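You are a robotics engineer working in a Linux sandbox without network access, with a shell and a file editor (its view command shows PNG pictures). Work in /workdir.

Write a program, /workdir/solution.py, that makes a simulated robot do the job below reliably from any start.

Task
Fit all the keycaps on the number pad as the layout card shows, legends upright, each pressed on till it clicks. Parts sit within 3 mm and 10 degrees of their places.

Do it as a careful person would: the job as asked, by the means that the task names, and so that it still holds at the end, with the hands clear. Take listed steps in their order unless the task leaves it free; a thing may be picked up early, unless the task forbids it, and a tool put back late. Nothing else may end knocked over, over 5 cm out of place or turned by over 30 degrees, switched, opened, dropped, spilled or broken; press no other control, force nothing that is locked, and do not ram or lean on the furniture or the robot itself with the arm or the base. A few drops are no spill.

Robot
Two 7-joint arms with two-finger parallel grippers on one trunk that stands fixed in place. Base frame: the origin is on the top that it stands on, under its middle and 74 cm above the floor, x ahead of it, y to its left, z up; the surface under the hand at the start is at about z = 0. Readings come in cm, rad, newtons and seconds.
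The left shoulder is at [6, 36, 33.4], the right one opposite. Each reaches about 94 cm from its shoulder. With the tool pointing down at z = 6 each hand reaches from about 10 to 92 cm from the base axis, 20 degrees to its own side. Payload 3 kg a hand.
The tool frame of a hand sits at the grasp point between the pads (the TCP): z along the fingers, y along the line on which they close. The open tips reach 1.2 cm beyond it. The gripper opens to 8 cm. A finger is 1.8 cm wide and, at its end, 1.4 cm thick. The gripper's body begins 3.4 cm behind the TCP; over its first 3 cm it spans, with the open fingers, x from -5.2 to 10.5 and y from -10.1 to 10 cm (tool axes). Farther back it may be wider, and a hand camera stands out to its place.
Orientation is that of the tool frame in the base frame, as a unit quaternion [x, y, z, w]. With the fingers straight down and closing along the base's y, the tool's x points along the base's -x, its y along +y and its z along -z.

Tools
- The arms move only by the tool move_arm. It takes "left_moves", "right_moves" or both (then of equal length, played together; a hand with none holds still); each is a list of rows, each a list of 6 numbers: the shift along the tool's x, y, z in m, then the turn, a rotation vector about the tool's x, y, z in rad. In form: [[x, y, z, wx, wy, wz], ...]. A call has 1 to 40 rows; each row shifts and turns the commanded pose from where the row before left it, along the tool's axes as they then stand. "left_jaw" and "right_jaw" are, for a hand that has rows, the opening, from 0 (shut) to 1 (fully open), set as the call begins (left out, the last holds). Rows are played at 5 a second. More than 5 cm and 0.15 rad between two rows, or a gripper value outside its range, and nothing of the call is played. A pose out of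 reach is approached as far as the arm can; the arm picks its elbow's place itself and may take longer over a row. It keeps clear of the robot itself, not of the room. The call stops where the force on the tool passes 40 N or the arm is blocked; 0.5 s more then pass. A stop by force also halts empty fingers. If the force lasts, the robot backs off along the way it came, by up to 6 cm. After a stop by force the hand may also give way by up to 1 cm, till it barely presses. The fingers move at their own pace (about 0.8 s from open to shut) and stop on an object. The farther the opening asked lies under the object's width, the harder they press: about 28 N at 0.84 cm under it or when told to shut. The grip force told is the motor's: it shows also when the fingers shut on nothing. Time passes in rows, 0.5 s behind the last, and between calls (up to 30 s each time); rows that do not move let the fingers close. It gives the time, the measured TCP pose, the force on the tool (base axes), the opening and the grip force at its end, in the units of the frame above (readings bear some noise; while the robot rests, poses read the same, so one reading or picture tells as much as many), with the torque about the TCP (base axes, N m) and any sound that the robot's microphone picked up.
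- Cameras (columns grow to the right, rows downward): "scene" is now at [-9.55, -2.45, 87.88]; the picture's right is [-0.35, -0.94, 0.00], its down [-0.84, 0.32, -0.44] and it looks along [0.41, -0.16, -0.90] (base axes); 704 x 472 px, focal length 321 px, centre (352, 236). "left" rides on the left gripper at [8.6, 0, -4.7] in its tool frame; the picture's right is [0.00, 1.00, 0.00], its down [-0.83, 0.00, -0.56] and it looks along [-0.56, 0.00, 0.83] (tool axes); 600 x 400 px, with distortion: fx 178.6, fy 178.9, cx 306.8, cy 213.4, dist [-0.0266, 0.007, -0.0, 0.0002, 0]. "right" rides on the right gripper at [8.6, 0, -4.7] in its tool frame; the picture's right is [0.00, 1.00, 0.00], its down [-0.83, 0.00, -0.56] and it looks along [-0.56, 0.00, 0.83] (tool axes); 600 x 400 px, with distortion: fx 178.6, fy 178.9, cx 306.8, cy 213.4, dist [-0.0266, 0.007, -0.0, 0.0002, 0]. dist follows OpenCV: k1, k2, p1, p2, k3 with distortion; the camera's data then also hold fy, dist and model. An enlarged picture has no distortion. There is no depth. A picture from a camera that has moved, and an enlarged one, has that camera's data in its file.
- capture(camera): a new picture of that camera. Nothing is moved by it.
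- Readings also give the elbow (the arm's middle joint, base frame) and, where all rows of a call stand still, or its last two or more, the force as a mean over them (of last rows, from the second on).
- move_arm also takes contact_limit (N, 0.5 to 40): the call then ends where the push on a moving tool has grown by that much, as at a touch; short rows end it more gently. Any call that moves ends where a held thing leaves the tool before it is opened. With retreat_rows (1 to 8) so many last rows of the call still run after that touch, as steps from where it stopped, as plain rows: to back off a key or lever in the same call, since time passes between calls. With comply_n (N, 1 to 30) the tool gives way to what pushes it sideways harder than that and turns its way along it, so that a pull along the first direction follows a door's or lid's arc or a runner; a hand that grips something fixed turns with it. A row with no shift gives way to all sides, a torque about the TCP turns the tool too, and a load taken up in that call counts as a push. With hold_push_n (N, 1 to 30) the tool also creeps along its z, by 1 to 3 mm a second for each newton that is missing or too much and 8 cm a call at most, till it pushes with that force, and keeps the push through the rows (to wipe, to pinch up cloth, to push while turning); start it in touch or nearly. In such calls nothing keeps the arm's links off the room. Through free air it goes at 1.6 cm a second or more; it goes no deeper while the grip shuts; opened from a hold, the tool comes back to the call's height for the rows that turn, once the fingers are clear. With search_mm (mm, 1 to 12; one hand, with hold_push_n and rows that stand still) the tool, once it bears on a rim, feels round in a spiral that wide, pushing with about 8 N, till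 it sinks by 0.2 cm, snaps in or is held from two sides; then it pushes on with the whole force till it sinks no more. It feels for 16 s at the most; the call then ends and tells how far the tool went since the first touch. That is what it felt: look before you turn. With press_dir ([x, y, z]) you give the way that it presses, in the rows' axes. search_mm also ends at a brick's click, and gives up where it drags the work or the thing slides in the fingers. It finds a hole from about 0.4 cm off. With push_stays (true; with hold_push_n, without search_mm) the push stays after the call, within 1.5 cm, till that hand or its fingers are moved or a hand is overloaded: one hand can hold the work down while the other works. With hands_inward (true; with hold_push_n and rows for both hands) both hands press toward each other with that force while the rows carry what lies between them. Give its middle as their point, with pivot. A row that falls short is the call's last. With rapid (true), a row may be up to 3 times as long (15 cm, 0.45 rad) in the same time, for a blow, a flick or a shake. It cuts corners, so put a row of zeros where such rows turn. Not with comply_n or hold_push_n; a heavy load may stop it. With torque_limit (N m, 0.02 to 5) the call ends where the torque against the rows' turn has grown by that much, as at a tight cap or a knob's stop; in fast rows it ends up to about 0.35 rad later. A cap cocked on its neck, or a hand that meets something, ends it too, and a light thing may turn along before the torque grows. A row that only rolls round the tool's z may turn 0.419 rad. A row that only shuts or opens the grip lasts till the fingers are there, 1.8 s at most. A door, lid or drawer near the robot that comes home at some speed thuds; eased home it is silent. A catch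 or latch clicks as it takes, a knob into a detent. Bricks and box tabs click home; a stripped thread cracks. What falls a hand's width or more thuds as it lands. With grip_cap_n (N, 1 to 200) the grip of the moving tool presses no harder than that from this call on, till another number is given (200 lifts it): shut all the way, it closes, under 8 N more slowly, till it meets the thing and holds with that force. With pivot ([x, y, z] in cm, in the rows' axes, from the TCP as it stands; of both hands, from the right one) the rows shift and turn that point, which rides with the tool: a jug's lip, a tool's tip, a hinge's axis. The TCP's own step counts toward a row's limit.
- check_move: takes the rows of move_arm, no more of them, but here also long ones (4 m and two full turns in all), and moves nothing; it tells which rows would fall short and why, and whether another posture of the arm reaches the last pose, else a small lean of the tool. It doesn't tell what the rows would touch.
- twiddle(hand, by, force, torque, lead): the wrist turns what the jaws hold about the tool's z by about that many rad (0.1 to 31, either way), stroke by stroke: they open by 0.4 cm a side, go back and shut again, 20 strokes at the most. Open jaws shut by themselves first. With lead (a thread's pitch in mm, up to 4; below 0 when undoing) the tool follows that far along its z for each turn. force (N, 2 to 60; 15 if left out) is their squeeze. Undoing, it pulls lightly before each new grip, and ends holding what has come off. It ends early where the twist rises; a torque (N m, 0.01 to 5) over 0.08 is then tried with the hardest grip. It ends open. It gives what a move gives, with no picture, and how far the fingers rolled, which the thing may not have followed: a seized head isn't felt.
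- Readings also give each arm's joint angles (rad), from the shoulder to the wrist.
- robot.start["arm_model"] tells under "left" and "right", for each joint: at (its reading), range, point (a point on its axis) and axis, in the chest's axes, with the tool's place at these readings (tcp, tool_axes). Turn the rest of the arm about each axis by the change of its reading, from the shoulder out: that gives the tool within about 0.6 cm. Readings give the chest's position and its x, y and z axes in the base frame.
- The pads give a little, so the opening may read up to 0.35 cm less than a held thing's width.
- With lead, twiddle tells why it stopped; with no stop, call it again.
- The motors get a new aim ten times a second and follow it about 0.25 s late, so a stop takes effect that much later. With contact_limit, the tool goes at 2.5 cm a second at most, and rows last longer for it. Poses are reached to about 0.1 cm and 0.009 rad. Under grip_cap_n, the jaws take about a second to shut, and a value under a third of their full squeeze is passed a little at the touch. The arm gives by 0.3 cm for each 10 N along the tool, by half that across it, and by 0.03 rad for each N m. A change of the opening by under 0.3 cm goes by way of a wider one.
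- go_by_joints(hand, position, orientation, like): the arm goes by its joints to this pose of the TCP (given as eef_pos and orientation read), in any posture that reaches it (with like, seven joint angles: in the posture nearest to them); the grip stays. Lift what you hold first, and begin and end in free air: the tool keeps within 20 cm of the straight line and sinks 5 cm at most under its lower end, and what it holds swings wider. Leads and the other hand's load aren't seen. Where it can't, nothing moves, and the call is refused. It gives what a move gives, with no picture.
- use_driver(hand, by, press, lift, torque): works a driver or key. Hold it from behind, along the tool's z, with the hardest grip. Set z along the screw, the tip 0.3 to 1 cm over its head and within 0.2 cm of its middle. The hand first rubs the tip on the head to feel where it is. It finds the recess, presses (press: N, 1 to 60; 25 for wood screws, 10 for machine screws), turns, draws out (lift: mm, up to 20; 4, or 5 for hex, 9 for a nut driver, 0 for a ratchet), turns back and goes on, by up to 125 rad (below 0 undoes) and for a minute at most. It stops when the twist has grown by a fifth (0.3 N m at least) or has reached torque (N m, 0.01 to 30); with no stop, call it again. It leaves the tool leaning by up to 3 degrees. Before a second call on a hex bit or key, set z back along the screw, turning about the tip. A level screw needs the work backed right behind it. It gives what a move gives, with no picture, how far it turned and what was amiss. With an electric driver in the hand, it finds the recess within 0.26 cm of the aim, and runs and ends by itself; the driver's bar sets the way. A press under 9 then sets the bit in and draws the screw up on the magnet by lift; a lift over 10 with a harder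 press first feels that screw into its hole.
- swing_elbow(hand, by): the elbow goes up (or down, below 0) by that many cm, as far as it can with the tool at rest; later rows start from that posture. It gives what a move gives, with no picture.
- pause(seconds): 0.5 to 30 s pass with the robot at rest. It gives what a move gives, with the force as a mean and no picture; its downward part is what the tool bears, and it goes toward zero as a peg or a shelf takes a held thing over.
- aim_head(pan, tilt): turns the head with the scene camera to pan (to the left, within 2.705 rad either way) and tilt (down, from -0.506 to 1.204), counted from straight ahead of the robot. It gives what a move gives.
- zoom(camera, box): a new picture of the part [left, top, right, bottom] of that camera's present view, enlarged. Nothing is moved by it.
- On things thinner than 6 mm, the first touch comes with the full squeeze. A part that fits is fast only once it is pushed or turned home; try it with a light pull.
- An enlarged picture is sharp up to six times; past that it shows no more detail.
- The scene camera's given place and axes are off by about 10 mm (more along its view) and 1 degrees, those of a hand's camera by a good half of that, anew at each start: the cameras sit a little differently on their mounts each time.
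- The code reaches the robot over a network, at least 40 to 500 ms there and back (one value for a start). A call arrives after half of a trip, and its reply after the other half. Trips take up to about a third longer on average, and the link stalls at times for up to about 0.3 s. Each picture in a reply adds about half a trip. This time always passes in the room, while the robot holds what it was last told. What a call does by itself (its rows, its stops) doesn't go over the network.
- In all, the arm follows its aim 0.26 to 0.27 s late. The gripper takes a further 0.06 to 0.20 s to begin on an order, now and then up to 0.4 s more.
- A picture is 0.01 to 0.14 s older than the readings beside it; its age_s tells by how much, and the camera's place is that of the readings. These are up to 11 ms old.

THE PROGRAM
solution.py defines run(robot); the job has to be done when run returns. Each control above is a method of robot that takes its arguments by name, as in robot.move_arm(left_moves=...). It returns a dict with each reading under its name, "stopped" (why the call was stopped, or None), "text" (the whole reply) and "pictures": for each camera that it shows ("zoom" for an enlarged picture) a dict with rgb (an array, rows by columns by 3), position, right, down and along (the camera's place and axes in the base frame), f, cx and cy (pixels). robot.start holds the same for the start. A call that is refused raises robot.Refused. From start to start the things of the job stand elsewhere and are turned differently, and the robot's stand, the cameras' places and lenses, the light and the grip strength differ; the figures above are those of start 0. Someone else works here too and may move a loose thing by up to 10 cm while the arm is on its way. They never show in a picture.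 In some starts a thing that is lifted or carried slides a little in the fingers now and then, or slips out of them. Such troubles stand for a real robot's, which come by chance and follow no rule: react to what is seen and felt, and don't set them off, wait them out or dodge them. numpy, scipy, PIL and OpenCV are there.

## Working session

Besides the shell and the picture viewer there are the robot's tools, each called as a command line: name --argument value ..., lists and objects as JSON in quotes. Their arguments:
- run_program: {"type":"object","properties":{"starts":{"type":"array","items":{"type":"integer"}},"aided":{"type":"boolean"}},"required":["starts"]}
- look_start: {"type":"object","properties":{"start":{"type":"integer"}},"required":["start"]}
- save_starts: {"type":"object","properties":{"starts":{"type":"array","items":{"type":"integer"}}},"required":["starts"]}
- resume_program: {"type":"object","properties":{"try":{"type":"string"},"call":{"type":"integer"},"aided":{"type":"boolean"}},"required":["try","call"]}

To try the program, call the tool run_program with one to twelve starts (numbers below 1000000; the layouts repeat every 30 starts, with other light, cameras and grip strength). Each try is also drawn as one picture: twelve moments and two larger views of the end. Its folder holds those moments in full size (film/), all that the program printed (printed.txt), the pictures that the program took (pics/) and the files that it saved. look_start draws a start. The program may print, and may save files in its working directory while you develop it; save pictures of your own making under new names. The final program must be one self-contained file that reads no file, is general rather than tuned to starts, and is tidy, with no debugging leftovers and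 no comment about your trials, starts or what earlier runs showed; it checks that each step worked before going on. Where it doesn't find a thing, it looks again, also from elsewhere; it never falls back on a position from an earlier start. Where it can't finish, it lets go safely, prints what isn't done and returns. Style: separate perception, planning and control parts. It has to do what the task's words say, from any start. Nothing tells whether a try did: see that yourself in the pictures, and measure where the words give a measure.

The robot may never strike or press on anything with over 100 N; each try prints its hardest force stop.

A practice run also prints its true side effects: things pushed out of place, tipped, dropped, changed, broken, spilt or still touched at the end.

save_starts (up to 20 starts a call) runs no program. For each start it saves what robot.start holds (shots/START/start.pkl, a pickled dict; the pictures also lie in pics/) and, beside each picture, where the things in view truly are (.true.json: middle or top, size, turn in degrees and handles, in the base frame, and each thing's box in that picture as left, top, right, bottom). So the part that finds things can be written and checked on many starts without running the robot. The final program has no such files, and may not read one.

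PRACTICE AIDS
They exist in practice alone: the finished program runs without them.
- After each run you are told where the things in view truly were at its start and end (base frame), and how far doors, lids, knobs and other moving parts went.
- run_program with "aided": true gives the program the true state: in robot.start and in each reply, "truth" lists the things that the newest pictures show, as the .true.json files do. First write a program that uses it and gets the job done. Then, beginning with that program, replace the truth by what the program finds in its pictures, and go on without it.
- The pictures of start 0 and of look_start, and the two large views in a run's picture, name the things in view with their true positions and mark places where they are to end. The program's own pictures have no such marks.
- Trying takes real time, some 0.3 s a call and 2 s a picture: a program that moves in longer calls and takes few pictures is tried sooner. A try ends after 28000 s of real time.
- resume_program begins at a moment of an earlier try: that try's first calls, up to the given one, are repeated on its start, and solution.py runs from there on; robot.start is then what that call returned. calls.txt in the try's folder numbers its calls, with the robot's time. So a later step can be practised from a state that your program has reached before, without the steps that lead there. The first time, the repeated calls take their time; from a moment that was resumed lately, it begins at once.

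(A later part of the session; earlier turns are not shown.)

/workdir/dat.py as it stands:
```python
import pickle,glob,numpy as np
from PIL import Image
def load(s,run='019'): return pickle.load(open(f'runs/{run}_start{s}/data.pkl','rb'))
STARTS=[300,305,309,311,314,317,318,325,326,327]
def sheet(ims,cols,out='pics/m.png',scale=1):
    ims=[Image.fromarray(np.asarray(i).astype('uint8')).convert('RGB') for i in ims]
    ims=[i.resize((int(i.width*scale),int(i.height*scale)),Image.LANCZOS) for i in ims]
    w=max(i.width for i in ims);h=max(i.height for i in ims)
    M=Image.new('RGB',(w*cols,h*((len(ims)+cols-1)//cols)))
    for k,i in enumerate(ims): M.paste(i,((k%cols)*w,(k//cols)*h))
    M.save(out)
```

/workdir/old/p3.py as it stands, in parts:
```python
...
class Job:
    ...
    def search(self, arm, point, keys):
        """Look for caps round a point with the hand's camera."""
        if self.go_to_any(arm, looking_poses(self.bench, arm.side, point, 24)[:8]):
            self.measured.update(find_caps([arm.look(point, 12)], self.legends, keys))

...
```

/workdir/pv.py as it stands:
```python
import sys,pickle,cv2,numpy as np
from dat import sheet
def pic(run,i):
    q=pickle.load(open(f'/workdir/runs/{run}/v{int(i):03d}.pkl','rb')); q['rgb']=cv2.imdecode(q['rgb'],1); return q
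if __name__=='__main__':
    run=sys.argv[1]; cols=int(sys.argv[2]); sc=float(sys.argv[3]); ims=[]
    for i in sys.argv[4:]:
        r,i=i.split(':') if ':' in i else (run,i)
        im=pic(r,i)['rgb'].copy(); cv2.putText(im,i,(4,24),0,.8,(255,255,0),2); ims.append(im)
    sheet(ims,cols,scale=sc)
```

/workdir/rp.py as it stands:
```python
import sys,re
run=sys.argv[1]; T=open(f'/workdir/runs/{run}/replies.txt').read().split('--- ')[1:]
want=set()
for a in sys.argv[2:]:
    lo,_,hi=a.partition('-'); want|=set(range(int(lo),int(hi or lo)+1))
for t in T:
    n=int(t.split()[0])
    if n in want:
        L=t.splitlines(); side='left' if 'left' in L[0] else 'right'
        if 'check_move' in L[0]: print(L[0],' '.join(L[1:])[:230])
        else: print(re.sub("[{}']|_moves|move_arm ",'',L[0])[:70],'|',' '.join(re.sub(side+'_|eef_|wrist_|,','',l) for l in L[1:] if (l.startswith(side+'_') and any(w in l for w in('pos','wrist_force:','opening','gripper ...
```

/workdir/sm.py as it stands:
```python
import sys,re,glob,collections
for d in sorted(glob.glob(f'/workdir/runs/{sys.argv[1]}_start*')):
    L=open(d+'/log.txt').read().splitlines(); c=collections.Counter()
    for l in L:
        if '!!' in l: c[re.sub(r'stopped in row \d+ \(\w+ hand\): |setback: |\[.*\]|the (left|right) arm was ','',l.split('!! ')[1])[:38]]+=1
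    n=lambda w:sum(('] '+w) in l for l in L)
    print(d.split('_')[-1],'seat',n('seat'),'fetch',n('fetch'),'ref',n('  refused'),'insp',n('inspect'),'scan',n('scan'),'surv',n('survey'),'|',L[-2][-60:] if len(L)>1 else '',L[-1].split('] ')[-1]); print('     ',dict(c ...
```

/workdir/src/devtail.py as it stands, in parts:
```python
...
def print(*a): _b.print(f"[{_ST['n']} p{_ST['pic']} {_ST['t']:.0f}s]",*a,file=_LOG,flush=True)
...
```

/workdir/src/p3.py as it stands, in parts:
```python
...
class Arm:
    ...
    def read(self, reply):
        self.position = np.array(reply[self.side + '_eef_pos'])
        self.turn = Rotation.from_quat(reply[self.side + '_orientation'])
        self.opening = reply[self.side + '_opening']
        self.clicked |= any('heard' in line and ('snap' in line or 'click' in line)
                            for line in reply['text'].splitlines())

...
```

run_program --starts '[0,9,14,17,24,27]' --aided true

```text
start 0: the program ran to its end; ended at 1544 s after 1065 calls; force stops 0; side effects: none; picture: runs/030_start0/film.png
truly, at the start (base frame, cm): number pad middle [18.2, -5.4, 1.1], turned 97.0 degrees; num lock keycap middle [34.9, -8.4, 0.6], turned 173.0 degrees; slash keycap middle [41.2, -10.5, 0.6], turned 34.0 degrees; star keycap middle [33.6, -38.4, 0.6], turned -164.0 degrees; minus keycap middle [8.9, -18.8, 0.6], turned -54.0 degrees; seven keycap middle [33.7, -27.3, 1.0], turned -173.0 degrees; eight keycap middle [6.2, -6.5, 0.6], turned -139.0 degrees; nine keycap middle [24.9, 5.9, 1.0], turned -77.0 degrees; plus keycap middle [30.0, -17.0, 1.0], turned 32.0 degrees; four keycap middle [42.6, -17.9, 0.6], turned -168.0 degrees; five keycap middle [28.9, -7.1, 0.6], turned -94.0 degrees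; six keycap middle [19.4, 3.5, 0.6], turned 23.0 degrees; one keycap middle [7.8, 6.3, 0.6], turned 149.0 degrees; two keycap middle [11.6, 5.6, 0.6], turned -12.0 degrees; three keycap middle [36.8, 11.3, 1.0], turned 23.0 degrees; enter keycap middle [50.7, 13.8, 0.6], turned -107.0 degrees
truly, at the end (base frame, cm): number pad middle [18.2, -5.4, 1.1], turned 97.0 degrees; num lock keycap middle [15.2, -8.7, 2.8], turned 94.0 degrees; slash keycap middle [14.9, -6.8, 2.8], turned 95.0 degrees; star keycap middle [14.7, -4.9, 2.8], turned 97.0 degrees; minus keycap middle [14.4, -3.0, 2.8], turned 98.0 degrees; seven keycap middle [17.1, -8.4, 2.8], turned 97.0 degrees; eight keycap middle [16.8, -6.5, 2.8], turned 96.0 degrees; nine keycap middle [16.6, -4.6, 2.8], turned 97.0 degrees; plus keycap middle [17.3, -2.6, 2.8], turned 98.0 degrees; four keycap middle [18.9, -8.2, 2.8], turned 97.0 degrees; five keycap middle [18.7, -6.3, 2.8], turned 96.0 degrees; six keycap middle [18.5, -4.4, 2.8], turned 99.0 degrees; one keycap middle [20.8, -7.9, 2.8], turned 97.0 degrees; two keycap middle [20.6, -6.1, 2.8], turned 98.0 degrees; three keycap middle [20.4, -4.2, 2.8], turned 97.0 degrees; enter keycap middle [21.1, -2.2, 2.8], turned 94.0 degrees
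8 events; [1065 p168 1544s] All the caps are fitted.
[1065 p168 1544s] real 1990

start 9: the program ran to its end; ended at 2613 s after 1477 calls; force stops 0; side effects: none; picture: runs/030_start9/film.png
truly, at the start (base frame, cm): number pad middle [27.8, 3.5, 1.1], turned -90.0 degrees; num lock keycap middle [37.2, 25.0, 1.0], turned 177.0 degrees; slash keycap middle [19.5, -1.4, 0.6], turned -85.0 degrees; star keycap middle [12.0, -25.5, 0.6], turned 123.0 degrees; minus keycap middle [12.7, -2.0, 0.6], turned -138.0 degrees; seven keycap middle [34.6, -18.4, 1.0], turned -173.0 degrees; eight keycap middle [36.5, -14.1, 1.0], turned -136.0 degrees; nine keycap middle [42.6, 11.5, 0.6], turned 56.0 degrees; plus keycap middle [7.4, -7.3, 0.6], turned -138.0 degrees; four keycap middle [16.2, -11.6, 0.6], turned -63.0 degrees; five keycap middle [37.8, 9.2, 0.6], turned 66.0 degrees; six keycap middle [23.2, 19.8, 1.0], turned 39.0 degrees; one keycap middle [28.9, 31.8, 0.6], turned 166.0 degrees; two keycap middle [44.2, -16.3, 0.6], turned 12.0 degrees; three keycap middle [3.8, 24.8, 0.6], turned 99.0 degrees; enter keycap middle [17.0, 5.1, 0.6], turned 167.0 degrees
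truly, at the end (base frame, cm): number pad middle [27.8, 5.6, 1.1], turned -81.0 degrees; num lock keycap middle [30.7, 9.0, 2.8], turned -79.0 degrees; slash keycap middle [31.1, 7.1, 2.8], turned -83.0 degrees; star keycap middle [22.8, -10.4, 0.6], turned 155.0 degrees; minus keycap middle [31.7, 3.4, 2.8], turned -81.0 degrees; seven keycap middle [28.9, 8.7, 2.8], turned -80.0 degrees; eight keycap middle [29.2, 6.8, 2.8], turned -81.0 degrees; nine keycap middle [29.5, 4.9, 2.8], turned -79.0 degrees; plus keycap middle [28.7, -11.0, 1.2], turned -123.0 degrees; four keycap middle [27.0, 8.4, 2.8], turned -79.0 degrees; five keycap middle [27.3, 6.5, 2.8], turned -81.0 degrees; six keycap middle [27.6, 4.6, 2.8], turned -78.0 degrees; one keycap middle [25.1, 8.1, 2.8], turned -83.0 degrees; two keycap middle [49.3, -12.9, 0.6], turned 9.0 degrees; three keycap middle [3.8, 24.8, 0.6], turned 99.0 degrees; enter keycap middle [25.1, 2.3, 2.8], turned -78.0 degrees
^^^^^^^^^^^^^^^^^^^^^^^^^^^^
  File "solution.py", line 1251, in go_to_any
    way = self.find_route(arm, pose)
  File "solution.py", line 1243, in find_route
    reached = arm.reaches(way + list(then))
  File "solution.py", line 1096, in reaches
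    answer = self.robot.check_move(**{self.side + '_moves': rows})['text'] if rows else ''
             ~~~~~~~~~~~~~~~~~~~~~^^^^^^^^^^^^^^^^^^^^^^^^^^^^^^^^
  File "solution.py", line 1692, in f
    if _time.time()-_T0>3000: raise TimeoutError('dev time cap')
                              ^^^^^^^^^^^^^^^^^^^^^^^^^^^^^^^^^^
TimeoutError: dev time cap

30 events; 
[1477 p258 2612s] real 3000

start 14: the program ran to its end; ended at 1470 s after 1007 calls; force stops 0; side effects: none; picture: runs/030_start14/film.png
truly, at the start (base frame, cm): number pad middle [27.8, 8.5, 1.1], turned -90.0 degrees; num lock keycap middle [18.2, 7.9, 0.6], turned 147.0 degrees; slash keycap middle [17.3, 33.9, 0.6], turned -18.0 degrees; star keycap middle [16.7, -10.6, 0.6], turned -21.0 degrees; minus keycap middle [12.5, 2.3, 0.6], turned -154.0 degrees; seven keycap middle [34.6, -13.4, 1.0], turned -173.0 degrees; eight keycap middle [4.2, 22.0, 0.6], turned 78.0 degrees; nine keycap middle [45.6, 34.1, 0.6], turned 55.0 degrees; plus keycap middle [13.9, -2.5, 0.6], turned 30.0 degrees; four keycap middle [30.2, -23.0, 0.6], turned -57.0 degrees; five keycap middle [30.8, 18.0, 1.0], turned -161.0 degrees; six keycap middle [40.3, 7.6, 0.6], turned 28.0 degrees; one keycap middle [28.1, 21.7, 1.0], turned 64.0 degrees; two keycap middle [38.0, 12.9, 0.6], turned -27.0 degrees; three keycap middle [28.2, 37.3, 0.6], turned 57.0 degrees; enter keycap middle [34.6, 30.2, 1.0], turned -172.0 degrees
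truly, at the end (base frame, cm): number pad middle [27.8, 8.4, 1.1], turned -90.0 degrees; num lock keycap middle [31.2, 11.2, 2.8], turned -90.0 degrees; slash keycap middle [17.3, 33.9, 0.6], turned -18.0 degrees; star keycap middle [31.2, 7.4, 2.8], turned -92.0 degrees; minus keycap middle [31.2, 5.5, 2.8], turned -90.0 degrees; seven keycap middle [29.3, 11.2, 2.8], turned -91.0 degrees; eight keycap middle [29.3, 9.3, 2.8], turned -91.0 degrees; nine keycap middle [29.3, 7.4, 2.8], turned -90.0 degrees; plus keycap middle [28.3, 5.5, 2.8], turned -92.0 degrees; four keycap middle [27.4, 11.2, 2.8], turned -94.0 degrees; five keycap middle [27.4, 9.3, 2.8], turned -90.0 degrees; six keycap middle [27.4, 7.4, 2.8], turned -92.0 degrees; one keycap middle [25.5, 11.2, 2.8], turned -91.0 degrees; two keycap middle [25.5, 9.3, 2.8], turned -90.0 degrees; three keycap middle [25.5, 7.4, 2.8], turned -92.0 degrees; enter keycap middle [24.5, 5.5, 2.8], turned -91.0 degrees
10 events; [1007 p163 1470s] Not done: the caps in row 1, column 2
[1007 p163 1470s] real 1800

start 17: the program ran to its end; ended at 1360 s after 891 calls; force stops 0; side effects: none; picture: runs/030_start17/film.png
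truly, at the start (base frame, cm): number pad middle [27.8, 3.5, 1.1], turned -90.0 degrees; num lock keycap middle [17.8, 35.8, 0.6], turned 34.0 degrees; slash keycap middle [45.0, 30.2, 0.6], turned -85.0 degrees; star keycap middle [18.9, -24.5, 0.6], turned 11.0 degrees; minus keycap middle [38.2, 3.9, 0.6], turned -136.0 degrees; seven keycap middle [33.4, -17.5, 1.0], turned -173.0 degrees; nine keycap middle [42.9, 19.1, 0.6], turned 159.0 degrees; plus keycap middle [15.4, -3.4, 0.6], turned 14.0 degrees; six keycap middle [13.3, 7.1, 0.6], turned 58.0 degrees; one keycap middle [40.0, 13.0, 0.6], turned -169.0 degrees; two keycap middle [42.3, 2.7, 0.6], turned -13.0 degrees; three keycap middle [36.5, 24.7, 1.0], turned 77.0 degrees; enter keycap middle [26.3, 18.9, 1.0], turned -96.0 degrees; zero keycap middle [23.3, -12.6, 1.0], turned -86.0 degrees; dot keycap middle [33.5, 34.1, 0.6], turned -9.0 degrees; layout card middle [56.3, 5.9, 13.3], turned -92.0 degrees
truly, at the end (base frame, cm): number pad middle [27.8, 3.4, 1.1], turned -90.0 degrees; num lock keycap middle [17.8, 35.8, 0.6], turned 34.0 degrees; slash keycap middle [31.2, 4.4, 2.8], turned -91.0 degrees; star keycap middle [31.2, 2.5, 2.8], turned -90.0 degrees; minus keycap middle [31.2, 0.6, 2.8], turned -90.0 degrees; seven keycap middle [29.3, 6.3, 2.8], turned -92.0 degrees; eight keycap middle [29.3, 4.4, 2.8], turned -90.0 degrees; nine keycap middle [29.3, 2.5, 2.8], turned -90.0 degrees; plus keycap middle [28.3, 0.6, 2.8], turned -91.0 degrees; four keycap middle [27.4, 6.3, 2.8], turned -92.0 degrees; five keycap middle [27.4, 4.4, 2.8], turned -91.0 degrees; six keycap middle [27.4, 2.5, 2.8], turned -93.0 degrees; one keycap middle [25.5, 6.3, 2.8], turned -91.0 degrees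; two keycap middle [25.5, 4.4, 2.8], turned -90.0 degrees; three keycap middle [25.5, 2.5, 2.8], turned -88.0 degrees; enter keycap middle [24.5, 0.6, 2.8], turned -91.0 degrees
10 events; [891 p171 1360s] Not done: the caps in row 1, column 1
[891 p171 1360s] real 1647

start 24: the program ran to its end; ended at 1150 s after 728 calls; force stops 0; side effects: none; picture: runs/030_start24/film.png
truly, at the start (base frame, cm): number pad middle [27.8, 3.5, 1.1], turned -90.0 degrees; num lock keycap middle [27.8, 19.5, 1.0], turned -116.0 degrees; slash keycap middle [41.5, 16.7, 0.6], turned 93.0 degrees; star keycap middle [30.4, -30.2, 0.6], turned -79.0 degrees; minus keycap middle [22.2, -7.9, 1.0], turned -15.0 degrees; seven keycap middle [34.6, -18.4, 1.0], turned -173.0 degrees; eight keycap middle [42.7, 2.1, 0.6], turned -15.0 degrees; nine keycap middle [21.5, 20.4, 1.0], turned 80.0 degrees; plus keycap middle [12.0, -15.4, 0.6], turned 67.0 degrees; four keycap middle [37.9, 1.0, 0.6], turned 80.0 degrees; five keycap middle [13.5, -3.1, 0.6], turned 91.0 degrees; one keycap middle [11.4, 13.5, 0.6], turned -139.0 degrees; two keycap middle [42.8, -16.1, 0.6], turned -43.0 degrees; three keycap middle [42.2, 28.2, 0.6], turned 71.0 degrees; enter keycap middle [9.1, 25.1, 0.6], turned 88.0 degrees; zero keycap middle [24.5, -13.4, 1.0], turned -87.0 degrees
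truly, at the end (base frame, cm): number pad middle [27.8, 3.5, 1.1], turned -90.0 degrees; num lock keycap middle [31.2, 6.4, 2.8], turned -90.0 degrees; slash keycap middle [31.2, 4.5, 2.8], turned -90.0 degrees; star keycap middle [31.2, 2.6, 2.8], turned -92.0 degrees; minus keycap middle [31.3, 0.7, 2.8], turned -90.0 degrees; seven keycap middle [29.3, 6.4, 2.8], turned -90.0 degrees; eight keycap middle [29.3, 4.5, 2.8], turned -91.0 degrees; nine keycap middle [29.3, 2.6, 2.8], turned -90.0 degrees; plus keycap middle [28.4, 0.7, 2.8], turned -90.0 degrees; four keycap middle [27.4, 6.4, 2.8], turned -90.0 degrees; five keycap middle [27.4, 4.5, 2.8], turned -87.0 degrees; six keycap middle [27.4, 2.6, 2.8], turned -90.0 degrees; one keycap middle [25.5, 6.4, 2.8], turned -90.0 degrees; two keycap middle [25.5, 4.5, 2.8], turned -89.0 degrees; three keycap middle [25.5, 2.6, 2.8], turned -91.0 degrees; enter keycap middle [24.6, 0.7, 2.8], turned -91.0 degrees
3 events; [728 p111 1150s] All the caps are fitted.
[728 p111 1150s] real 1473

start 27: the program ran to its end; ended at 1013 s after 653 calls; force stops 0; side effects: none; picture: runs/030_start27/film.png
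truly, at the start (base frame, cm): number pad middle [27.8, -6.5, 1.1], turned -90.0 degrees; num lock keycap middle [40.5, 19.7, 0.6], turned 27.0 degrees; slash keycap middle [33.8, 8.2, 1.0], turned 79.0 degrees; star keycap middle [39.3, -10.2, 0.6], turned -88.0 degrees; minus keycap middle [8.4, -19.2, 0.6], turned 165.0 degrees; seven keycap middle [34.6, -28.4, 1.0], turned -173.0 degrees; eight keycap middle [16.9, 4.9, 0.6], turned -56.0 degrees; nine keycap middle [17.9, -16.6, 0.6], turned 79.0 degrees; plus keycap middle [27.6, -39.2, 0.6], turned -61.0 degrees; four keycap middle [7.8, -24.9, 0.6], turned -94.0 degrees; five keycap middle [18.7, -7.2, 0.6], turned -122.0 degrees; six keycap middle [31.1, 16.0, 1.0], turned -2.0 degrees; one keycap middle [36.3, -5.8, 0.6], turned 107.0 degrees; two keycap middle [36.4, -1.6, 0.6], turned 166.0 degrees; three keycap middle [42.4, 4.4, 0.6], turned 43.0 degrees; enter keycap middle [5.9, 7.2, 0.6], turned -54.0 degrees
truly, at the end (base frame, cm): number pad middle [27.9, -6.5, 1.1], turned -90.0 degrees; num lock keycap middle [31.3, -3.6, 2.8], turned -88.0 degrees; slash keycap middle [31.3, -5.5, 2.8], turned -89.0 degrees; star keycap middle [31.3, -7.5, 2.8], turned -91.0 degrees; minus keycap middle [31.3, -9.4, 2.8], turned -90.0 degrees; seven keycap middle [29.4, -3.6, 2.8], turned -90.0 degrees; eight keycap middle [29.4, -5.5, 2.8], turned -90.0 degrees; nine keycap middle [29.4, -7.4, 2.8], turned -90.0 degrees; plus keycap middle [28.4, -9.4, 2.8], turned -90.0 degrees; four keycap middle [27.5, -3.6, 2.8], turned -89.0 degrees; five keycap middle [27.5, -5.5, 2.8], turned -87.0 degrees; six keycap middle [27.5, -7.4, 2.8], turned -88.0 degrees; one keycap middle [25.6, -3.6, 2.8], turned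 -90.0 degrees; two keycap middle [25.6, -5.5, 2.8], turned -89.0 degrees; three keycap middle [25.5, -7.4, 2.8], turned -91.0 degrees; enter keycap middle [24.6, -9.3, 2.8], turned -90.0 degrees
2 events; [653 p95 1013s] All the caps are fitted.
[653 p95 1013s] real 1263
```

```bash
cd /workdir; python3 sm.py 030
```

```text
start0 seat 25 fetch 7 ref 0 insp 28 scan 0 surv 1 | [1065 p168 1544s] All the caps are fitted. real 1990
      {'the cap does not lie right on its stem': 1, 'the stem is covered': 3, 'something lies in the way on the pad': 4}
start14 seat 20 fetch 82 ref 76 insp 15 scan 4 surv 4 | [1007 p163 1470s] Not done: the caps in row 1, column 2 real 1800
      {'the cap does not lie right on its stem': 1, 'there is no place to put the cap down': 2, 'the cap is not where it was seen': 1, 'STOP the held thing left the tool; the': 2, 'the held thing left the tool; the comm': 2, 'low swing ': 1, 'the left arm fell short': 1}
start17 seat 19 fetch 43 ref 37 insp 17 scan 3 surv 4 | [891 p171 1360s] Not done: the caps in row 1, column 1 real 1647
      {'the cap is not where it was seen': 1, 'the cap does not lie right on its stem': 2, 'the fingers did not close on the cap a': 1, 'STOP the held thing left the tool; the': 2, 'the held thing left the tool; the comm': 2, 'the left arm fell short': 1, 'low swing ': 1}
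start24 seat 18 fetch 10 ref 3 insp 12 scan 1 surv 1 | [728 p111 1150s] All the caps are fitted. real 1473
      {'the cap does not lie right on its stem': 1, 'there is no room for the fingers': 1, 'the cap is not where it was seen': 1}
start27 seat 18 fetch 4 ref 0 insp 8 scan 1 surv 1 | [653 p95 1013s] All the caps are fitted. real 1263
      {'STOP the held thing left the tool; the': 1, 'the held thing left the tool; the comm': 1}
start9 seat 24 fetch 64 ref 38 insp 44 scan 6 surv 2 |  real 3000
      {'there is no room for the fingers': 2, 'the cap does not lie right on its stem': 3, 'there is no place to put the cap down': 2, 'the right arm fell short': 1, 'the fingers did not close on the cap a': 10, 'the cap is not where it was seen': 1, 'STOP the held thing left the tool; the': 7, 'low swing ': 2, 'the held thing left the tool; the comm': 2}
```

```bash
cd /workdir; f(){ grep -v -E "refused|  enter|track|shows True|lower . False|still missing \[\]" $1 | cut -c1-160; }; echo == 17; f runs/030_start17/log.txt | awk '/fetch.*num lock/{c++; if(c>5 && c<100 && !seen) {next}} {print}' | grep -A14 -m1 "fetch.*num lock" ; grep -B1 -A6 -E "sight \[17" runs/030_start17/log.txt | cut -c1-150 | head -40; echo == 14; grep -B1 -A6 -E "sight \[17\.., 3|sight \[17\..., 3" runs/030_start14/log.txt | cut -c1-150 | head -40
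```

```text
== 17
[755 p124 1203s] fetch left num lock [17.7, 35.8, 0.6] 34 tilt 0 (15, 52, 2.15, -0.1, -0.78)
[756 p124 1203s] fetch left num lock [17.7, 35.8, 0.6] 34 tilt 0 (15, 51, 2.15, -0.1, -0.77)
[757 p124 1203s] fetch left num lock [17.7, 35.8, 0.6] 34 tilt 0 (15, 53, 2.15, 0.06, -0.78)
[758 p124 1203s] fetch left num lock [17.7, 35.8, 0.6] 34 tilt 0 (15, 50, 2.15, -0.1, -0.77)
[759 p124 1203s] fetch left num lock [17.7, 35.8, 0.6] 34 tilt 0 (0, 49, 1.8, 0.28, -0.77)
[783 p137 1223s] survey Pad(x=27.799999999999994, y=1.4000000000006025, yaw=-93) 1 trays 2 boards 2 tents [[[47.7, -18.2], [48.6, 23.3]], [[55.6, 32.1], [55.6, 
[790 p138 1243s]   pad Pad(x=27.368923994894836, y=3.385168779978412, yaw=-89.99870329224373) 17
[790 p138 1243s] inspect [17.7, 35.8, 0.8] ['num lock']
[801 p140 1255s]   sight [17.79, 35.69, 0.0] 34.1 ('err', [-0.01, -0.11, -0.03], 0.1, 'tilt', 0)
[804 p140 1259s] !! setback: the left arm fell short
[806 p140 1262s] !! low swing [19.09, 37.06, 13.86]
[828 p153 1279s] survey Pad(x=27.799999999999994, y=1.4000000000006025, yaw=-93) 1 trays 2 boards 2 tents [[[47.7, -18.2], [48.6, 23.3]], [[56.0, 32.2], [55.6, 
[835 p154 1300s]   pad Pad(x=27.372963174585248, y=3.35577144702072, yaw=-89.96134512377266) 17
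[835 p154 1300s] inspect [17.7, 35.8, 0.8] ['num lock']
[867 p168 1324s] survey Pad(x=27.799999999999994, y=1.4000000000006025, yaw=-93) 1 trays 2 boards 2 tents [[[46.9, -17.8], [48.6, 23.3]], [[56.0, 32.2], [55.6, 
[798 p139 1248s] fetch left num lock [17.7, 35.7, 0.6] 34 tilt 0 (15, 54, 2.15, 0.23, -0.78)
[801 p140 1255s]   sight [17.79, 35.69, 0.0] 34.1 ('err', [-0.01, -0.11, -0.03], 0.1, 'tilt', 0)
[804 p140 1259s] !! setback: the left arm fell short
[805 p140 1260s]   enter left
[806 p140 1262s] !! low swing [19.09, 37.06, 13.86]
[807 p140 1265s] fetch left num lock [17.8, 35.7, 0.6] 34 tilt 0 (15, 49, 2.15, -0.1, -0.64)
[808 p140 1265s]   refused
[808 p140 1265s] fetch left num lock [17.8, 35.7, 0.6] 34 tilt 0 (15, 48, 2.15, -0.1, -0.63)
== 14
[961 p161 1400s] fetch left slash [17.3, 33.9, 0.6] -17 tilt 0 (345, 54, 2.15, 0.23, -0.78)
[965 p162 1407s]   sight [17.21, 33.95, 0.0] -17.6 ('err', [-0.09, 0.05, -0.03], 0.4, 'tilt', 0)
[968 p162 1411s] !! setback: the left arm fell short
[969 p162 1412s]   enter left
[971 p162 1417s] fetch left slash [17.2, 33.9, 0.6] -18 tilt 0 (345, 53, 2.15, 0.1, -0.78)
[972 p162 1417s]   refused
[972 p162 1417s] fetch left slash [17.2, 33.9, 0.6] -18 tilt 0 (345, 52, 2.15, -0.02, -0.78)
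[973 p162 1417s]   refused
```

```bash
cd /workdir; python3 rp.py 030_start17 756 758 760 800-805 | cut -c1-260; python3 rp.py 030_start14 964-968 972 | cut -c1-260; grep -E "fetch.*slash" runs/030_start14/log.txt | head -30 | awk '{printf "%s %s%s%s%s; ", substr($5,1,1),$13,$14,$16,$17}'; echo;  grep -E "fetch.*num lock" runs/030_start17/log.txt | head -14 | awk '{printf "%s %s%s%s%s; ", substr($5,1,1),$14,$15,$17,$18}'
```

```text
756 check_move {'left_moves': 4} left hand would fall short: row 3, 4 (row 3: the arm would meet the robot's body; short by 1.0 cm and 0.0 rad; no clear posture reaches the last pose from here; it does with the tool turned by [-0.122, 0.419, -0.297] rad about 
758 check_move {'left_moves': 4} left hand would fall short: row 3, 4 (row 3: the arm would meet the robot's body; short by 0.7 cm and 0.0 rad; no clear posture reaches the last pose from here; it does with the tool turned by [-0.14, 0.419, -0.297] rad about t
760 check_move {'left_moves': 3} left hand would fall short: row 2, 3 (row 2: the arm would meet the robot's body; short by 1.7 cm and 0.0 rad; no clear posture reaches the last pose from here; it does with the tool turned by [0.0, 0.227, -0.14] rad about the 
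800 left: 8, left_jaw: 0.36857024457242915 | pos: [20.59 38.74 5.9] force: [0.1 -0.5 -0.3] opening: 2.99 gripper_force: 0.0
801 zoom camera: left, box: [242, 202, 370, 287] | 
802 left: 6 | pos: [19.09 37.05 4.17] force: [-0.9 -0.5 -0.5] opening: 2.99 gripper_force: 0.1 left hand out of reach approached as far as the arm can: row 4 (row 4: the arm would meet the robot's body; short by 0.8 cm and 0.0 rad)
803 left: 3 | pos: [19.11 37.06 4.18] force: [0.5 0.0 -0.2] opening: 2.99 gripper_force: 0.0 left hand out of reach approached as far as the arm can: row 1 (row 1: the arm would meet the robot's body; short by 0.7 cm and 0.0 rad)
804 left: 3 | pos: [19.1 37.06 4.18] force: [0.2 -0.7 0.1] opening: 2.99 gripper_force: 0.1 left hand out of reach approached as far as the arm can: row 1 (row 1: the arm would meet the robot's body; short by 0.8 cm and 0.0 rad)
805 left: 5 | pos: [19.11 37.05 4.54] force: [0.5 0.7 -0.4] opening: 2.99 gripper_force: 0.0 left hand out of reach approached as far as the arm can: row 1 (row 1: the arm would meet the robot's body; short by 0.6 cm and 0.0 rad)
964 left: 2, left_jaw: 0.3685702445724276 | pos: [20.96 31.59 5.92] force: [0.0 0.6 -0.6] opening: 3.01 gripper_force: 0.1
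965 zoom camera: left, box: [244, 202, 359, 278] | 
966 left: 6 | pos: [18.37 33.16 3.61] force: [0.0 -0.8 -0.5] opening: 3.01 gripper_force: 0.0 left hand out of reach approached as far as the arm can: row 5 (row 5: the arm would meet the robot's body; short by 0.7 cm and 0.0 rad)
967 left: 2 | pos: [18.35 33.18 3.6] force: [0.0 0.3 1.2] opening: 3.01 gripper_force: 0.1 left hand out of reach approached as far as the arm can: row 1 (row 1: the arm would meet the robot's body; short by 0.9 cm and 0.0 rad)
968 left: 2 | pos: [18.35 33.17 3.6] force: [-0.4 -0.4 0.4] opening: 3.01 gripper_force: 0.0 left hand out of reach approached as far as the arm can: row 1 (row 1: the arm would meet the robot's body; short by 0.8 cm and 0.0 rad)
972 check_move {'left_moves': 4} left hand would fall short: row 3, 4 (row 3: the arm would meet the robot's body; short by 1.1 cm and 0.0 rad; no clear posture reaches the last pose from here; it does with the tool turned by [-0.262, 0.175, 0.419] rad about t
l (345,54,0.23,-0.78); l (345,53,0.1,-0.78); l (345,52,-0.02,-0.78); l (45,55,-0.05,-0.79); l (45,56,0.07,-0.79); l (345,51,-0.1,-0.77); l (45,54,-0.1,-0.78); l (45,53,-0.1,-0.78); l (45,52,-0.1,-0.78); l (345,50,-0.1,-0.64); l (45,51,-0.1,-0.77); r (345,54,0.23,-0.78); r (345,53,0.1,-0.78); r (345,52,-0.02,-0.65); r (345,51,-0.1,-0.65); r (345,50,-0.1,-0.64); l (60,55,-0.05,-0.67); l (60,56,0.07,-0.68); l (330,50,0.23,-0.64); l (30,50,0.23,-0.64); l (45,50,-0.1,-0.64); l (345,54,0.23,-0.78); l (345,53,0.1,-0.78); l (345,52,-0.02,-0.78); l (45,55,-0.05,-0.79); l (45,56,0.07,-0.79); l (345,51,-0.1,-0.77); l (45,54,-0.1,-0.78); l (45,53,-0.1,-0.78); l (45,52,-0.1,-0.78); 
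l (15,52,-0.1,-0.78); l (15,51,-0.1,-0.77); l (15,53,0.06,-0.78); l (15,50,-0.1,-0.77); l (0,49,0.28,-0.77); l (15,54,0.23,-0.78); l (15,49,-0.1,-0.64); l (15,48,-0.1,-0.63); l (345,49,0.28,-0.64); l (15,52,-0.1,-0.78); l (15,51,-0.1,-0.77); l (15,53,0.06,-0.78); l (15,50,-0.1,-0.77); l (0,49,0.28,-0.77); 
```

```bash
cd /workdir; grep -v -E "refused|  enter|track|shows True|lower . False|still missing \[\]|held|sight" runs/030_start9/log.txt | awk '/fetch|seat /{last=$0; next} {if(last!="")print last; last=""; print}' | grep -v -E "release.*tilt [01] off \[-?0\.|click" | cut -c1-150 | sed "s/'//g; s/setback: //" | awk 'NR>3' | head -75
```

```text
[84 p33 117s] seat right slash [19.3, -1.5, 0.8] -85 tilt 0 (180, 15, 1.4, 0.17, -0.7)
[87 p34 123s] !! there is no room for the fingers
[90 p34 129s] seat right minus [12.7, -2.0, 0.8] -137 tilt 0 (180, 15, 1.4, 0.17, -0.7)
[112 p37 167s] seat right slash [19.4, -1.3, 0.6] -85 tilt 0 (270, 15, 1.4, 0.17, -0.7)
[133 p40 204s] seat right seven [34.9, -18.2, 0.8] -172 tilt 0 (180, 15, 1.4, 0.17, -0.7)
[152 p43 237s]   shows False 0.2 [0.36, 0.03, 0.0] (err, [3.59, -2.69, 2.37], -174.1, tilt, 180)
[152 p43 237s] !! the cap does not lie right on its stem
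[155 p43 242s] inspect [29.2, 6.4, 3.0] [seven]
[170 p48 258s]   stray seven 5 20872 0.332 ([25.51, 9.04, 0.58], tilt, 175, (err, [-0.09, -0.06, -0.02], -89.9, tilt, 180))
[170 p48 258s] fetch right seven [25.5, 9.0, 0.6] -6 tilt 175 (90, -14, 2.0, 0.03, 0.71)
[180 p48 289s]   release [31.06, -10.43, 1.99] tilt 112 off [1.86, -16.84, -0.25] opening 1.79
[185 p48 299s] inspect [31.0, -11.0, 1.8] [seven]
[200 p53 313s]   stray seven 5 1536 0.22 ([30.9, -11.76, 0.87], tilt, 172, (err, [-0.1, 0.04, -0.13], -90.3, tilt, 180))
[200 p53 313s] seat right enter [16.8, 5.0, 0.8] 168 tilt 0 (270, 15, 1.4, 0.17, -0.7)
[226 p56 367s] seat right dot [17.7, 10.7, 0.8] 27 tilt 0 (180, 15, 1.4, 0.17, -0.7)
[251 p59 408s] seat right zero [24.5, -13.4, 0.8] -85 tilt 0 (180, 15, 1.4, 0.17, -0.7)
[278 p62 450s] seat right num lock [36.9, 25.0, 0.8] 177 tilt 0 (180, 15, 1.4, 0.17, -0.7)
[299 p65 482s]   shows False 0.28 [0.09, -0.33, 0.0] (err, [1.11, -2.58, 2.17], -130.1, tilt, 103)
[299 p65 482s] !! the cap does not lie right on its stem
[302 p65 488s] inspect [31.1, 6.4, 2.9] [num lock]
[317 p70 502s]   stray num lock 5 20294 0.387 ([29.82, 9.06, 0.75], tilt, 103, (err, [-0.18, 0.06, -0.05], -178.5, tilt, 103))
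[317 p70 502s] fetch right num lock [29.8, 9.1, 0.8] -138 tilt 103 (240, -14, 2.25, 0.03, 0.71)
[328 p70 535s]   release [15.66, 4.25, 0.86] tilt 49 off [-15.45, -2.18, -1.38] opening 1.73
[333 p70 544s] inspect [15.9, 3.9, 1.2] [num lock]
[336 p71 547s] seat right num lock [15.7, 4.0, 0.6] 9 tilt 0 (180, 15, 1.4, 0.17, -0.7)
[366 p74 597s] seat right four [16.0, -11.5, 0.8] -63 tilt 0 (180, 15, 1.4, 0.17, -0.7)
[394 p77 641s] seat right one [28.7, 31.7, 0.8] 167 tilt 0 (270, 15, 1.4, 0.17, -0.7)
[419 p80 682s] seat right nine [42.2, 11.6, 0.8] 57 tilt 0 (90, 15, 1.4, 0.17, -0.7)
[439 p83 714s]   shows False 0.21 [-0.15, -0.24, 0.0] (err, [0.7, 0.1, 0.17], -0.0, tilt, 64)
[439 p83 714s] !! the cap does not lie right on its stem
[442 p83 720s] inspect [29.2, 2.6, 3.0] [nine]
[457 p88 734s]   stray nine 5 19912 0.39 ([28.34, 2.54, 2.77], tilt, 65, (err, [-0.16, 0.04, -0.03], 91.7, tilt, 64))
[457 p88 734s] fetch right nine [28.3, 2.5, 2.8] 2 tilt 65 (0, -14, 2.04, -0.1, 0.71)
[464 p88 758s] !! there is no place to put the cap down
[465 p88 761s] !! there is no place to put the cap down
[466 p88 766s]     lower 3 True pinch 2.97 F [-0.4, 0.2, -0.2] 
[470 p88 775s] scan [28.9, 2.5, 0.0] [nine]
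[473 p89 778s]   spots [[27.3, 3.6, 2.3]]
[473 p89 778s] inspect [27.3, 3.6, 2.3] [nine]
[488 p94 791s]   stray nine 5 19950 0.412 ([28.34, 2.59, 2.8], tilt, 59, (err, [-0.16, -0.01, 0.0], 90.1, tilt, 57))
[488 p94 791s] fetch right nine [28.3, 2.6, 2.8] 0 tilt 59 (0, -28, 2.02, -0.1, 0.72)
[498 p94 825s]     lower 3 True pinch 0.55 F [0.3, -0.6, 1.0] 
[498 p94 825s]   release [15.97, -0.05, 0.63] tilt 0 off [-13.24, -2.65, -1.61] opening 1.42
[503 p94 834s] inspect [16.0, -0.0, 1.2] [nine]
[506 p95 837s] seat right nine [16.0, 0.2, 0.6] -29 tilt 0 (180, 15, 1.4, 0.17, -0.7)
[528 p98 877s] seat right five [37.6, 9.3, 0.8] 66 tilt 0 (180, 15, 1.4, 0.17, -0.7)
[551 p101 922s] fetch right seven [30.9, -11.8, 0.9] -2 tilt 172 (90, 40, 2.01, -0.1, -0.75)
[565 p101 947s]   release [28.52, -11.21, 1.5] tilt 104 off [-0.7, -17.63, -0.74] opening 1.76
[570 p101 959s] inspect [28.0, -10.9, 1.4] [seven]
[585 p106 972s]   stray seven 5 1536 0.218 ([28.21, -11.03, 1.12], tilt, 102, (err, [-0.09, -0.03, -0.08], -179.6, tilt, 103))
[585 p106 972s] fetch right seven [28.2, -11.0, 1.1] -30 tilt 102 (180, 40, 2.0, -0.1, -0.75)
[595 p106 1007s]   release [28.41, -11.08, 0.94] tilt 34 off [-0.8, -17.5, -1.3] opening 1.75
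[600 p106 1019s] inspect [28.1, -10.9, 1.3] [seven]
[603 p107 1022s] seat right seven [28.4, -11.1, 1.0] -30 tilt 0 (90, 15, 1.4, 0.17, -0.7)
[626 p110 1060s] inspect [36.4, -14.0, 0.8] [eight]
[629 p111 1063s] seat right eight [36.4, -14.1, 1.0] -136 tilt 0 (270, 15, 1.4, 0.17, -0.7)
[654 p114 1106s] inspect [23.3, 19.9, 0.8] [six]
[657 p115 1108s] seat right six [23.1, 19.9, 1.0] 39 tilt 0 (180, 15, 1.4, 0.17, -0.7)
[686 p118 1155s] inspect [11.8, -25.5, 0.8] [star]
[689 p119 1157s] fetch right star [11.9, -25.5, 0.6] 123 tilt 0 (270, 53, 1.8, -0.1, -0.78)
[705 p120 1182s] !! the right arm fell short
[711 p120 1194s]     lower 3 True pinch 1.05 F [0.0, 0.4, 1.2] 
[711 p120 1194s]   release [28.11, -10.82, 0.49] tilt 3 off [-3.0, -13.42, -1.75] opening 1.52
[717 p120 1204s] inspect [28.1, -10.8, 1.1] [star]
[720 p121 1207s] seat right star [28.3, -10.3, 1.0] 151 tilt 0 (270, 15, 1.4, 0.17, -0.7)
[728 p122 1221s] !! the fingers did not close on the cap as planned
[731 p122 1227s] inspect [28.2, -10.4, 1.0] [star]
[734 p123 1230s] seat right star [27.9, -10.5, 1.0] 151 tilt 0 (180, 15, 1.4, 0.17, -0.7)
[737 p124 1234s] !! the cap is not where it was seen
[740 p124 1241s] scan [27.9, -10.5, 0.4] [star]
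[743 p125 1244s]   spots [[22.6, -10.0, 0.7], [27.3, 3.6, 2.3]]
[743 p125 1244s] inspect [22.6, -10.0, 0.7] [star]
[746 p126 1246s] seat right star [22.5, -10.0, 1.0] 156 tilt 0 (270, 15, 1.4, 0.17, -0.7)
[756 p127 1260s] !! the fingers did not close on the cap as planned
[759 p127 1266s] inspect [22.5, -10.2, 1.0] [star]
```

```bash
cd /workdir; cat > pl.py <<'E'
import sys,re,glob
for d in sorted(glob.glob(f'/workdir/runs/{sys.argv[1]}_start*')):
    L=open(d+'/log.txt').read().splitlines(); good=[];bad=[]
    for i,l in enumerate(L):
        if '] seat ' in l: s=l; tw=re.search(r'tilt \d+ \((\d+),',l).group(1); lows=[]; held=None
        if ' held ' in l: held=l; lows=[]
        if 'lower 4' in l: lows.append(l)
        if ' release ' in l and 'shows' in L[min(i+1,len(L)-1)]:
            off=eval(re.search(r'off (\[.*?\])',l).group(1)); ok='shows True' in L[i+1]
            (good if ok else bad).append((off[2],'True' in lows[-1]))
            if not ok: print(d[-7:],s.split('] ')[0],' '.join(s.split('] ')[1].split()[1:3]),tw,held.split('held')[1],'|',[x.split('lower 4')[1].strip() for x in lows],off,l[-4:])
    print(d[-7:],'good z',' '.join(f"{z:.2f}{'*'*t}" for z,t in sorted(good)))
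E
python3 pl.py 030; grep -E "pad Pad|survey" runs/030_start9/log.txt | cut -c1-110; grep -E "track \[" runs/030_start9/log.txt | awk '{gsub(/[\[\],]/,""); if ($5*$5+$6*$6>0.04) print}'
```

```text
_start0 [135 p39 183s right num 0  [-0.87, -0.0, 1.94] opening 1.4 | ['False pinch 3.04 F [-1.3, -0.5, 0.3]'] [0.04, 0.02, 0.17]  1.4
_start0 good z 0.09 0.10 0.11 0.12 0.13 0.15 0.18 0.18 0.19 0.19 0.20 0.20 0.21 0.25 0.26 0.26 0.29
start14 [129 p35 172s right seven 180  [-0.93, -0.0, 1.9] opening 1.42 | ['False pinch 3.2 F [-0.9, -0.7, 1.3]'] [0.01, -0.02, 0.09] 1.42
start14 good z 0.07 0.11 0.14 0.16 0.16 0.16* 0.17 0.18 0.19 0.19 0.19 0.21 0.22 0.24 0.26 0.29
start17 [341 p65 525s right minus 270  [-0.78, 0.0, 1.9] opening 1.45 | ['False pinch 3.13 F [-0.3, 1.1, 0.1]'] [-0.01, 0.06, 0.21] 1.45
start17 [424 p77 653s right four 270  [-0.91, -0.0, 1.92] opening 1.39 | ['False pinch 3.07 F [0.7, -0.4, 1.5]'] [-0.01, 0.03, 0.08] 1.39
start17 good z 0.10 0.11 0.13 0.14 0.14 0.14 0.15 0.18 0.18 0.20 0.20 0.22 0.23 0.24 0.30
start24 [264 p51 381s right star 90  [-0.95, 0.0, 1.89] opening 1.42 | ['False pinch 3.31 F [-0.5, -0.4, 0.9]', 'False pinch 3.09 F [0.3, 0.9, 0.7]'] [0.03, 0.05, 0.15] 1.42
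start24 good z 0.09 0.10 0.11 0.13 0.14 0.15 0.16 0.16 0.16 0.19 0.20 0.20 0.22 0.23 0.25 0.25 0.27
start27 good z 0.07 0.10 0.14* 0.16 0.16 0.17 0.18 0.19 0.19 0.19 0.20 0.22 0.22 0.23 0.24 0.27 0.28
_start9 [133 p40 204s right seven 180  [-0.87, -0.0, 1.87] opening 1.44 | ['False pinch 3.11 F [-0.1, 0.2, 0.4]'] [-0.02, 0.04, 0.19] 1.44
_start9 [278 p62 450s right num 180  [-0.77, 0.0, 1.99] opening 1.37 | ['False pinch 3.16 F [0.2, -0.6, 0.5]'] [-0.02, -0.05, 0.15] 1.37
_start9 [419 p80 682s right nine 90  [-0.86, 0.0, 1.9] opening 1.41 | ['False pinch 3.19 F [0.6, -0.1, 0.1]'] [-0.0, -0.01, 0.23] 1.41
_start9 good z 0.09 0.10 0.11 0.11 0.14 0.17 0.17 0.18 0.18 0.18 0.19 0.22 0.24
[31 p19 27s] survey Pad(x=26.999999999999993, y=4.0000000000006395, yaw=-90) 17 trays 2 boards 2 tents [[[48.4
[1339 p224 2351s] survey Pad(x=26.999999999999993, y=5.000000000000654, yaw=-78) 2 trays 2 boards 2 tents [[[4
[1346 p225 2374s]   pad Pad(x=27.663323821814036, y=4.5949386851909715, yaw=-80.20199326039977) 16
```

```bash
cd /workdir; python3 pv.py 030_start9 3 0.7 42 43 64 65 82 125
```

```text
(no output)
```

View /workdir/pics/m.png

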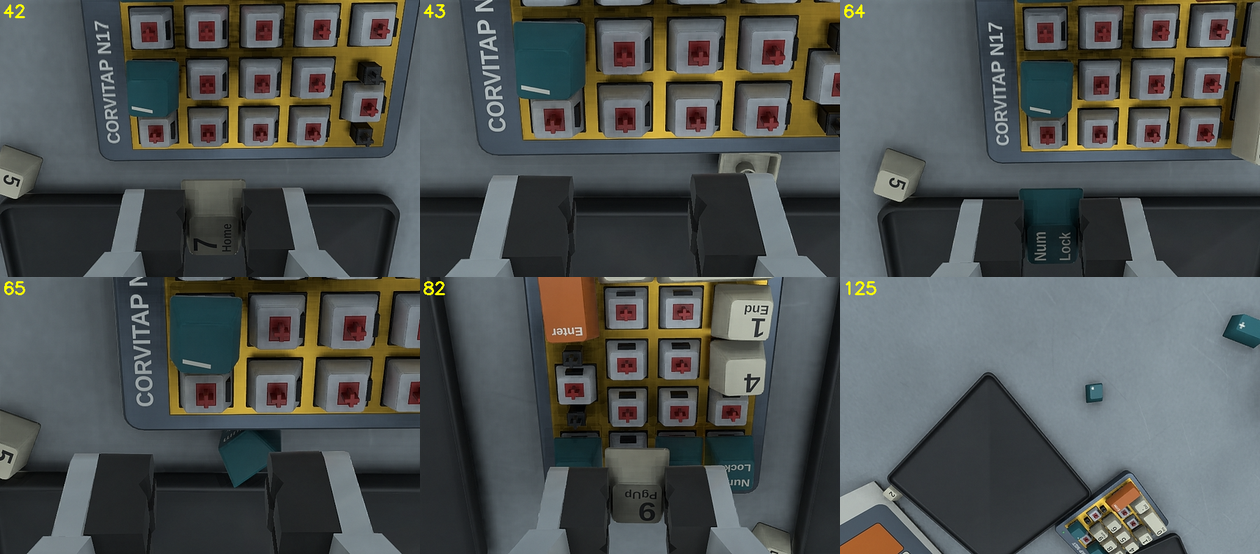

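```bash
cd /workdir; ls; wc -l src/*.py; cat build.sh
```

```text
__pycache__
an1.py
an2.py
build.sh
cal.pkl
dat.py
dev.py
geo1.py
geo2.py
lay.py
lib0.py
lib1.py
mont.py
ob.pkl
old
pics
pl.py
pv.py
rp.py
runs
shots
sight.pkl
sm.py
solution.py
src
start0
v1.py
v10.py
v11.py
v12.py
v13.py
v14.py
v15.py
v16.py
v17.py
v18.py
v19.py
v2.py
v20.py
v3.py
v4.py
v5.py
v6.py
v7.py
v8.py
v9.py
x1.npy
   73 src/devtail.py
   35 src/p0.py
  315 src/p1.py
  195 src/p1b.py
  100 src/p1c.py
  368 src/p2.py
  666 src/p3.py
   34 src/x1.py
   20 src/x2.py
   29 src/x3.py
   56 src/x4.py
 1891 total
cd /workdir; cat src/p0.py src/p1.py src/p1b.py src/p1c.py src/p2.py src/p3.py > solution.py
[ "$1" = dev ] && cat src/devtail.py >> solution.py
python3 -m py_compile solution.py && wc -l solution.py
```

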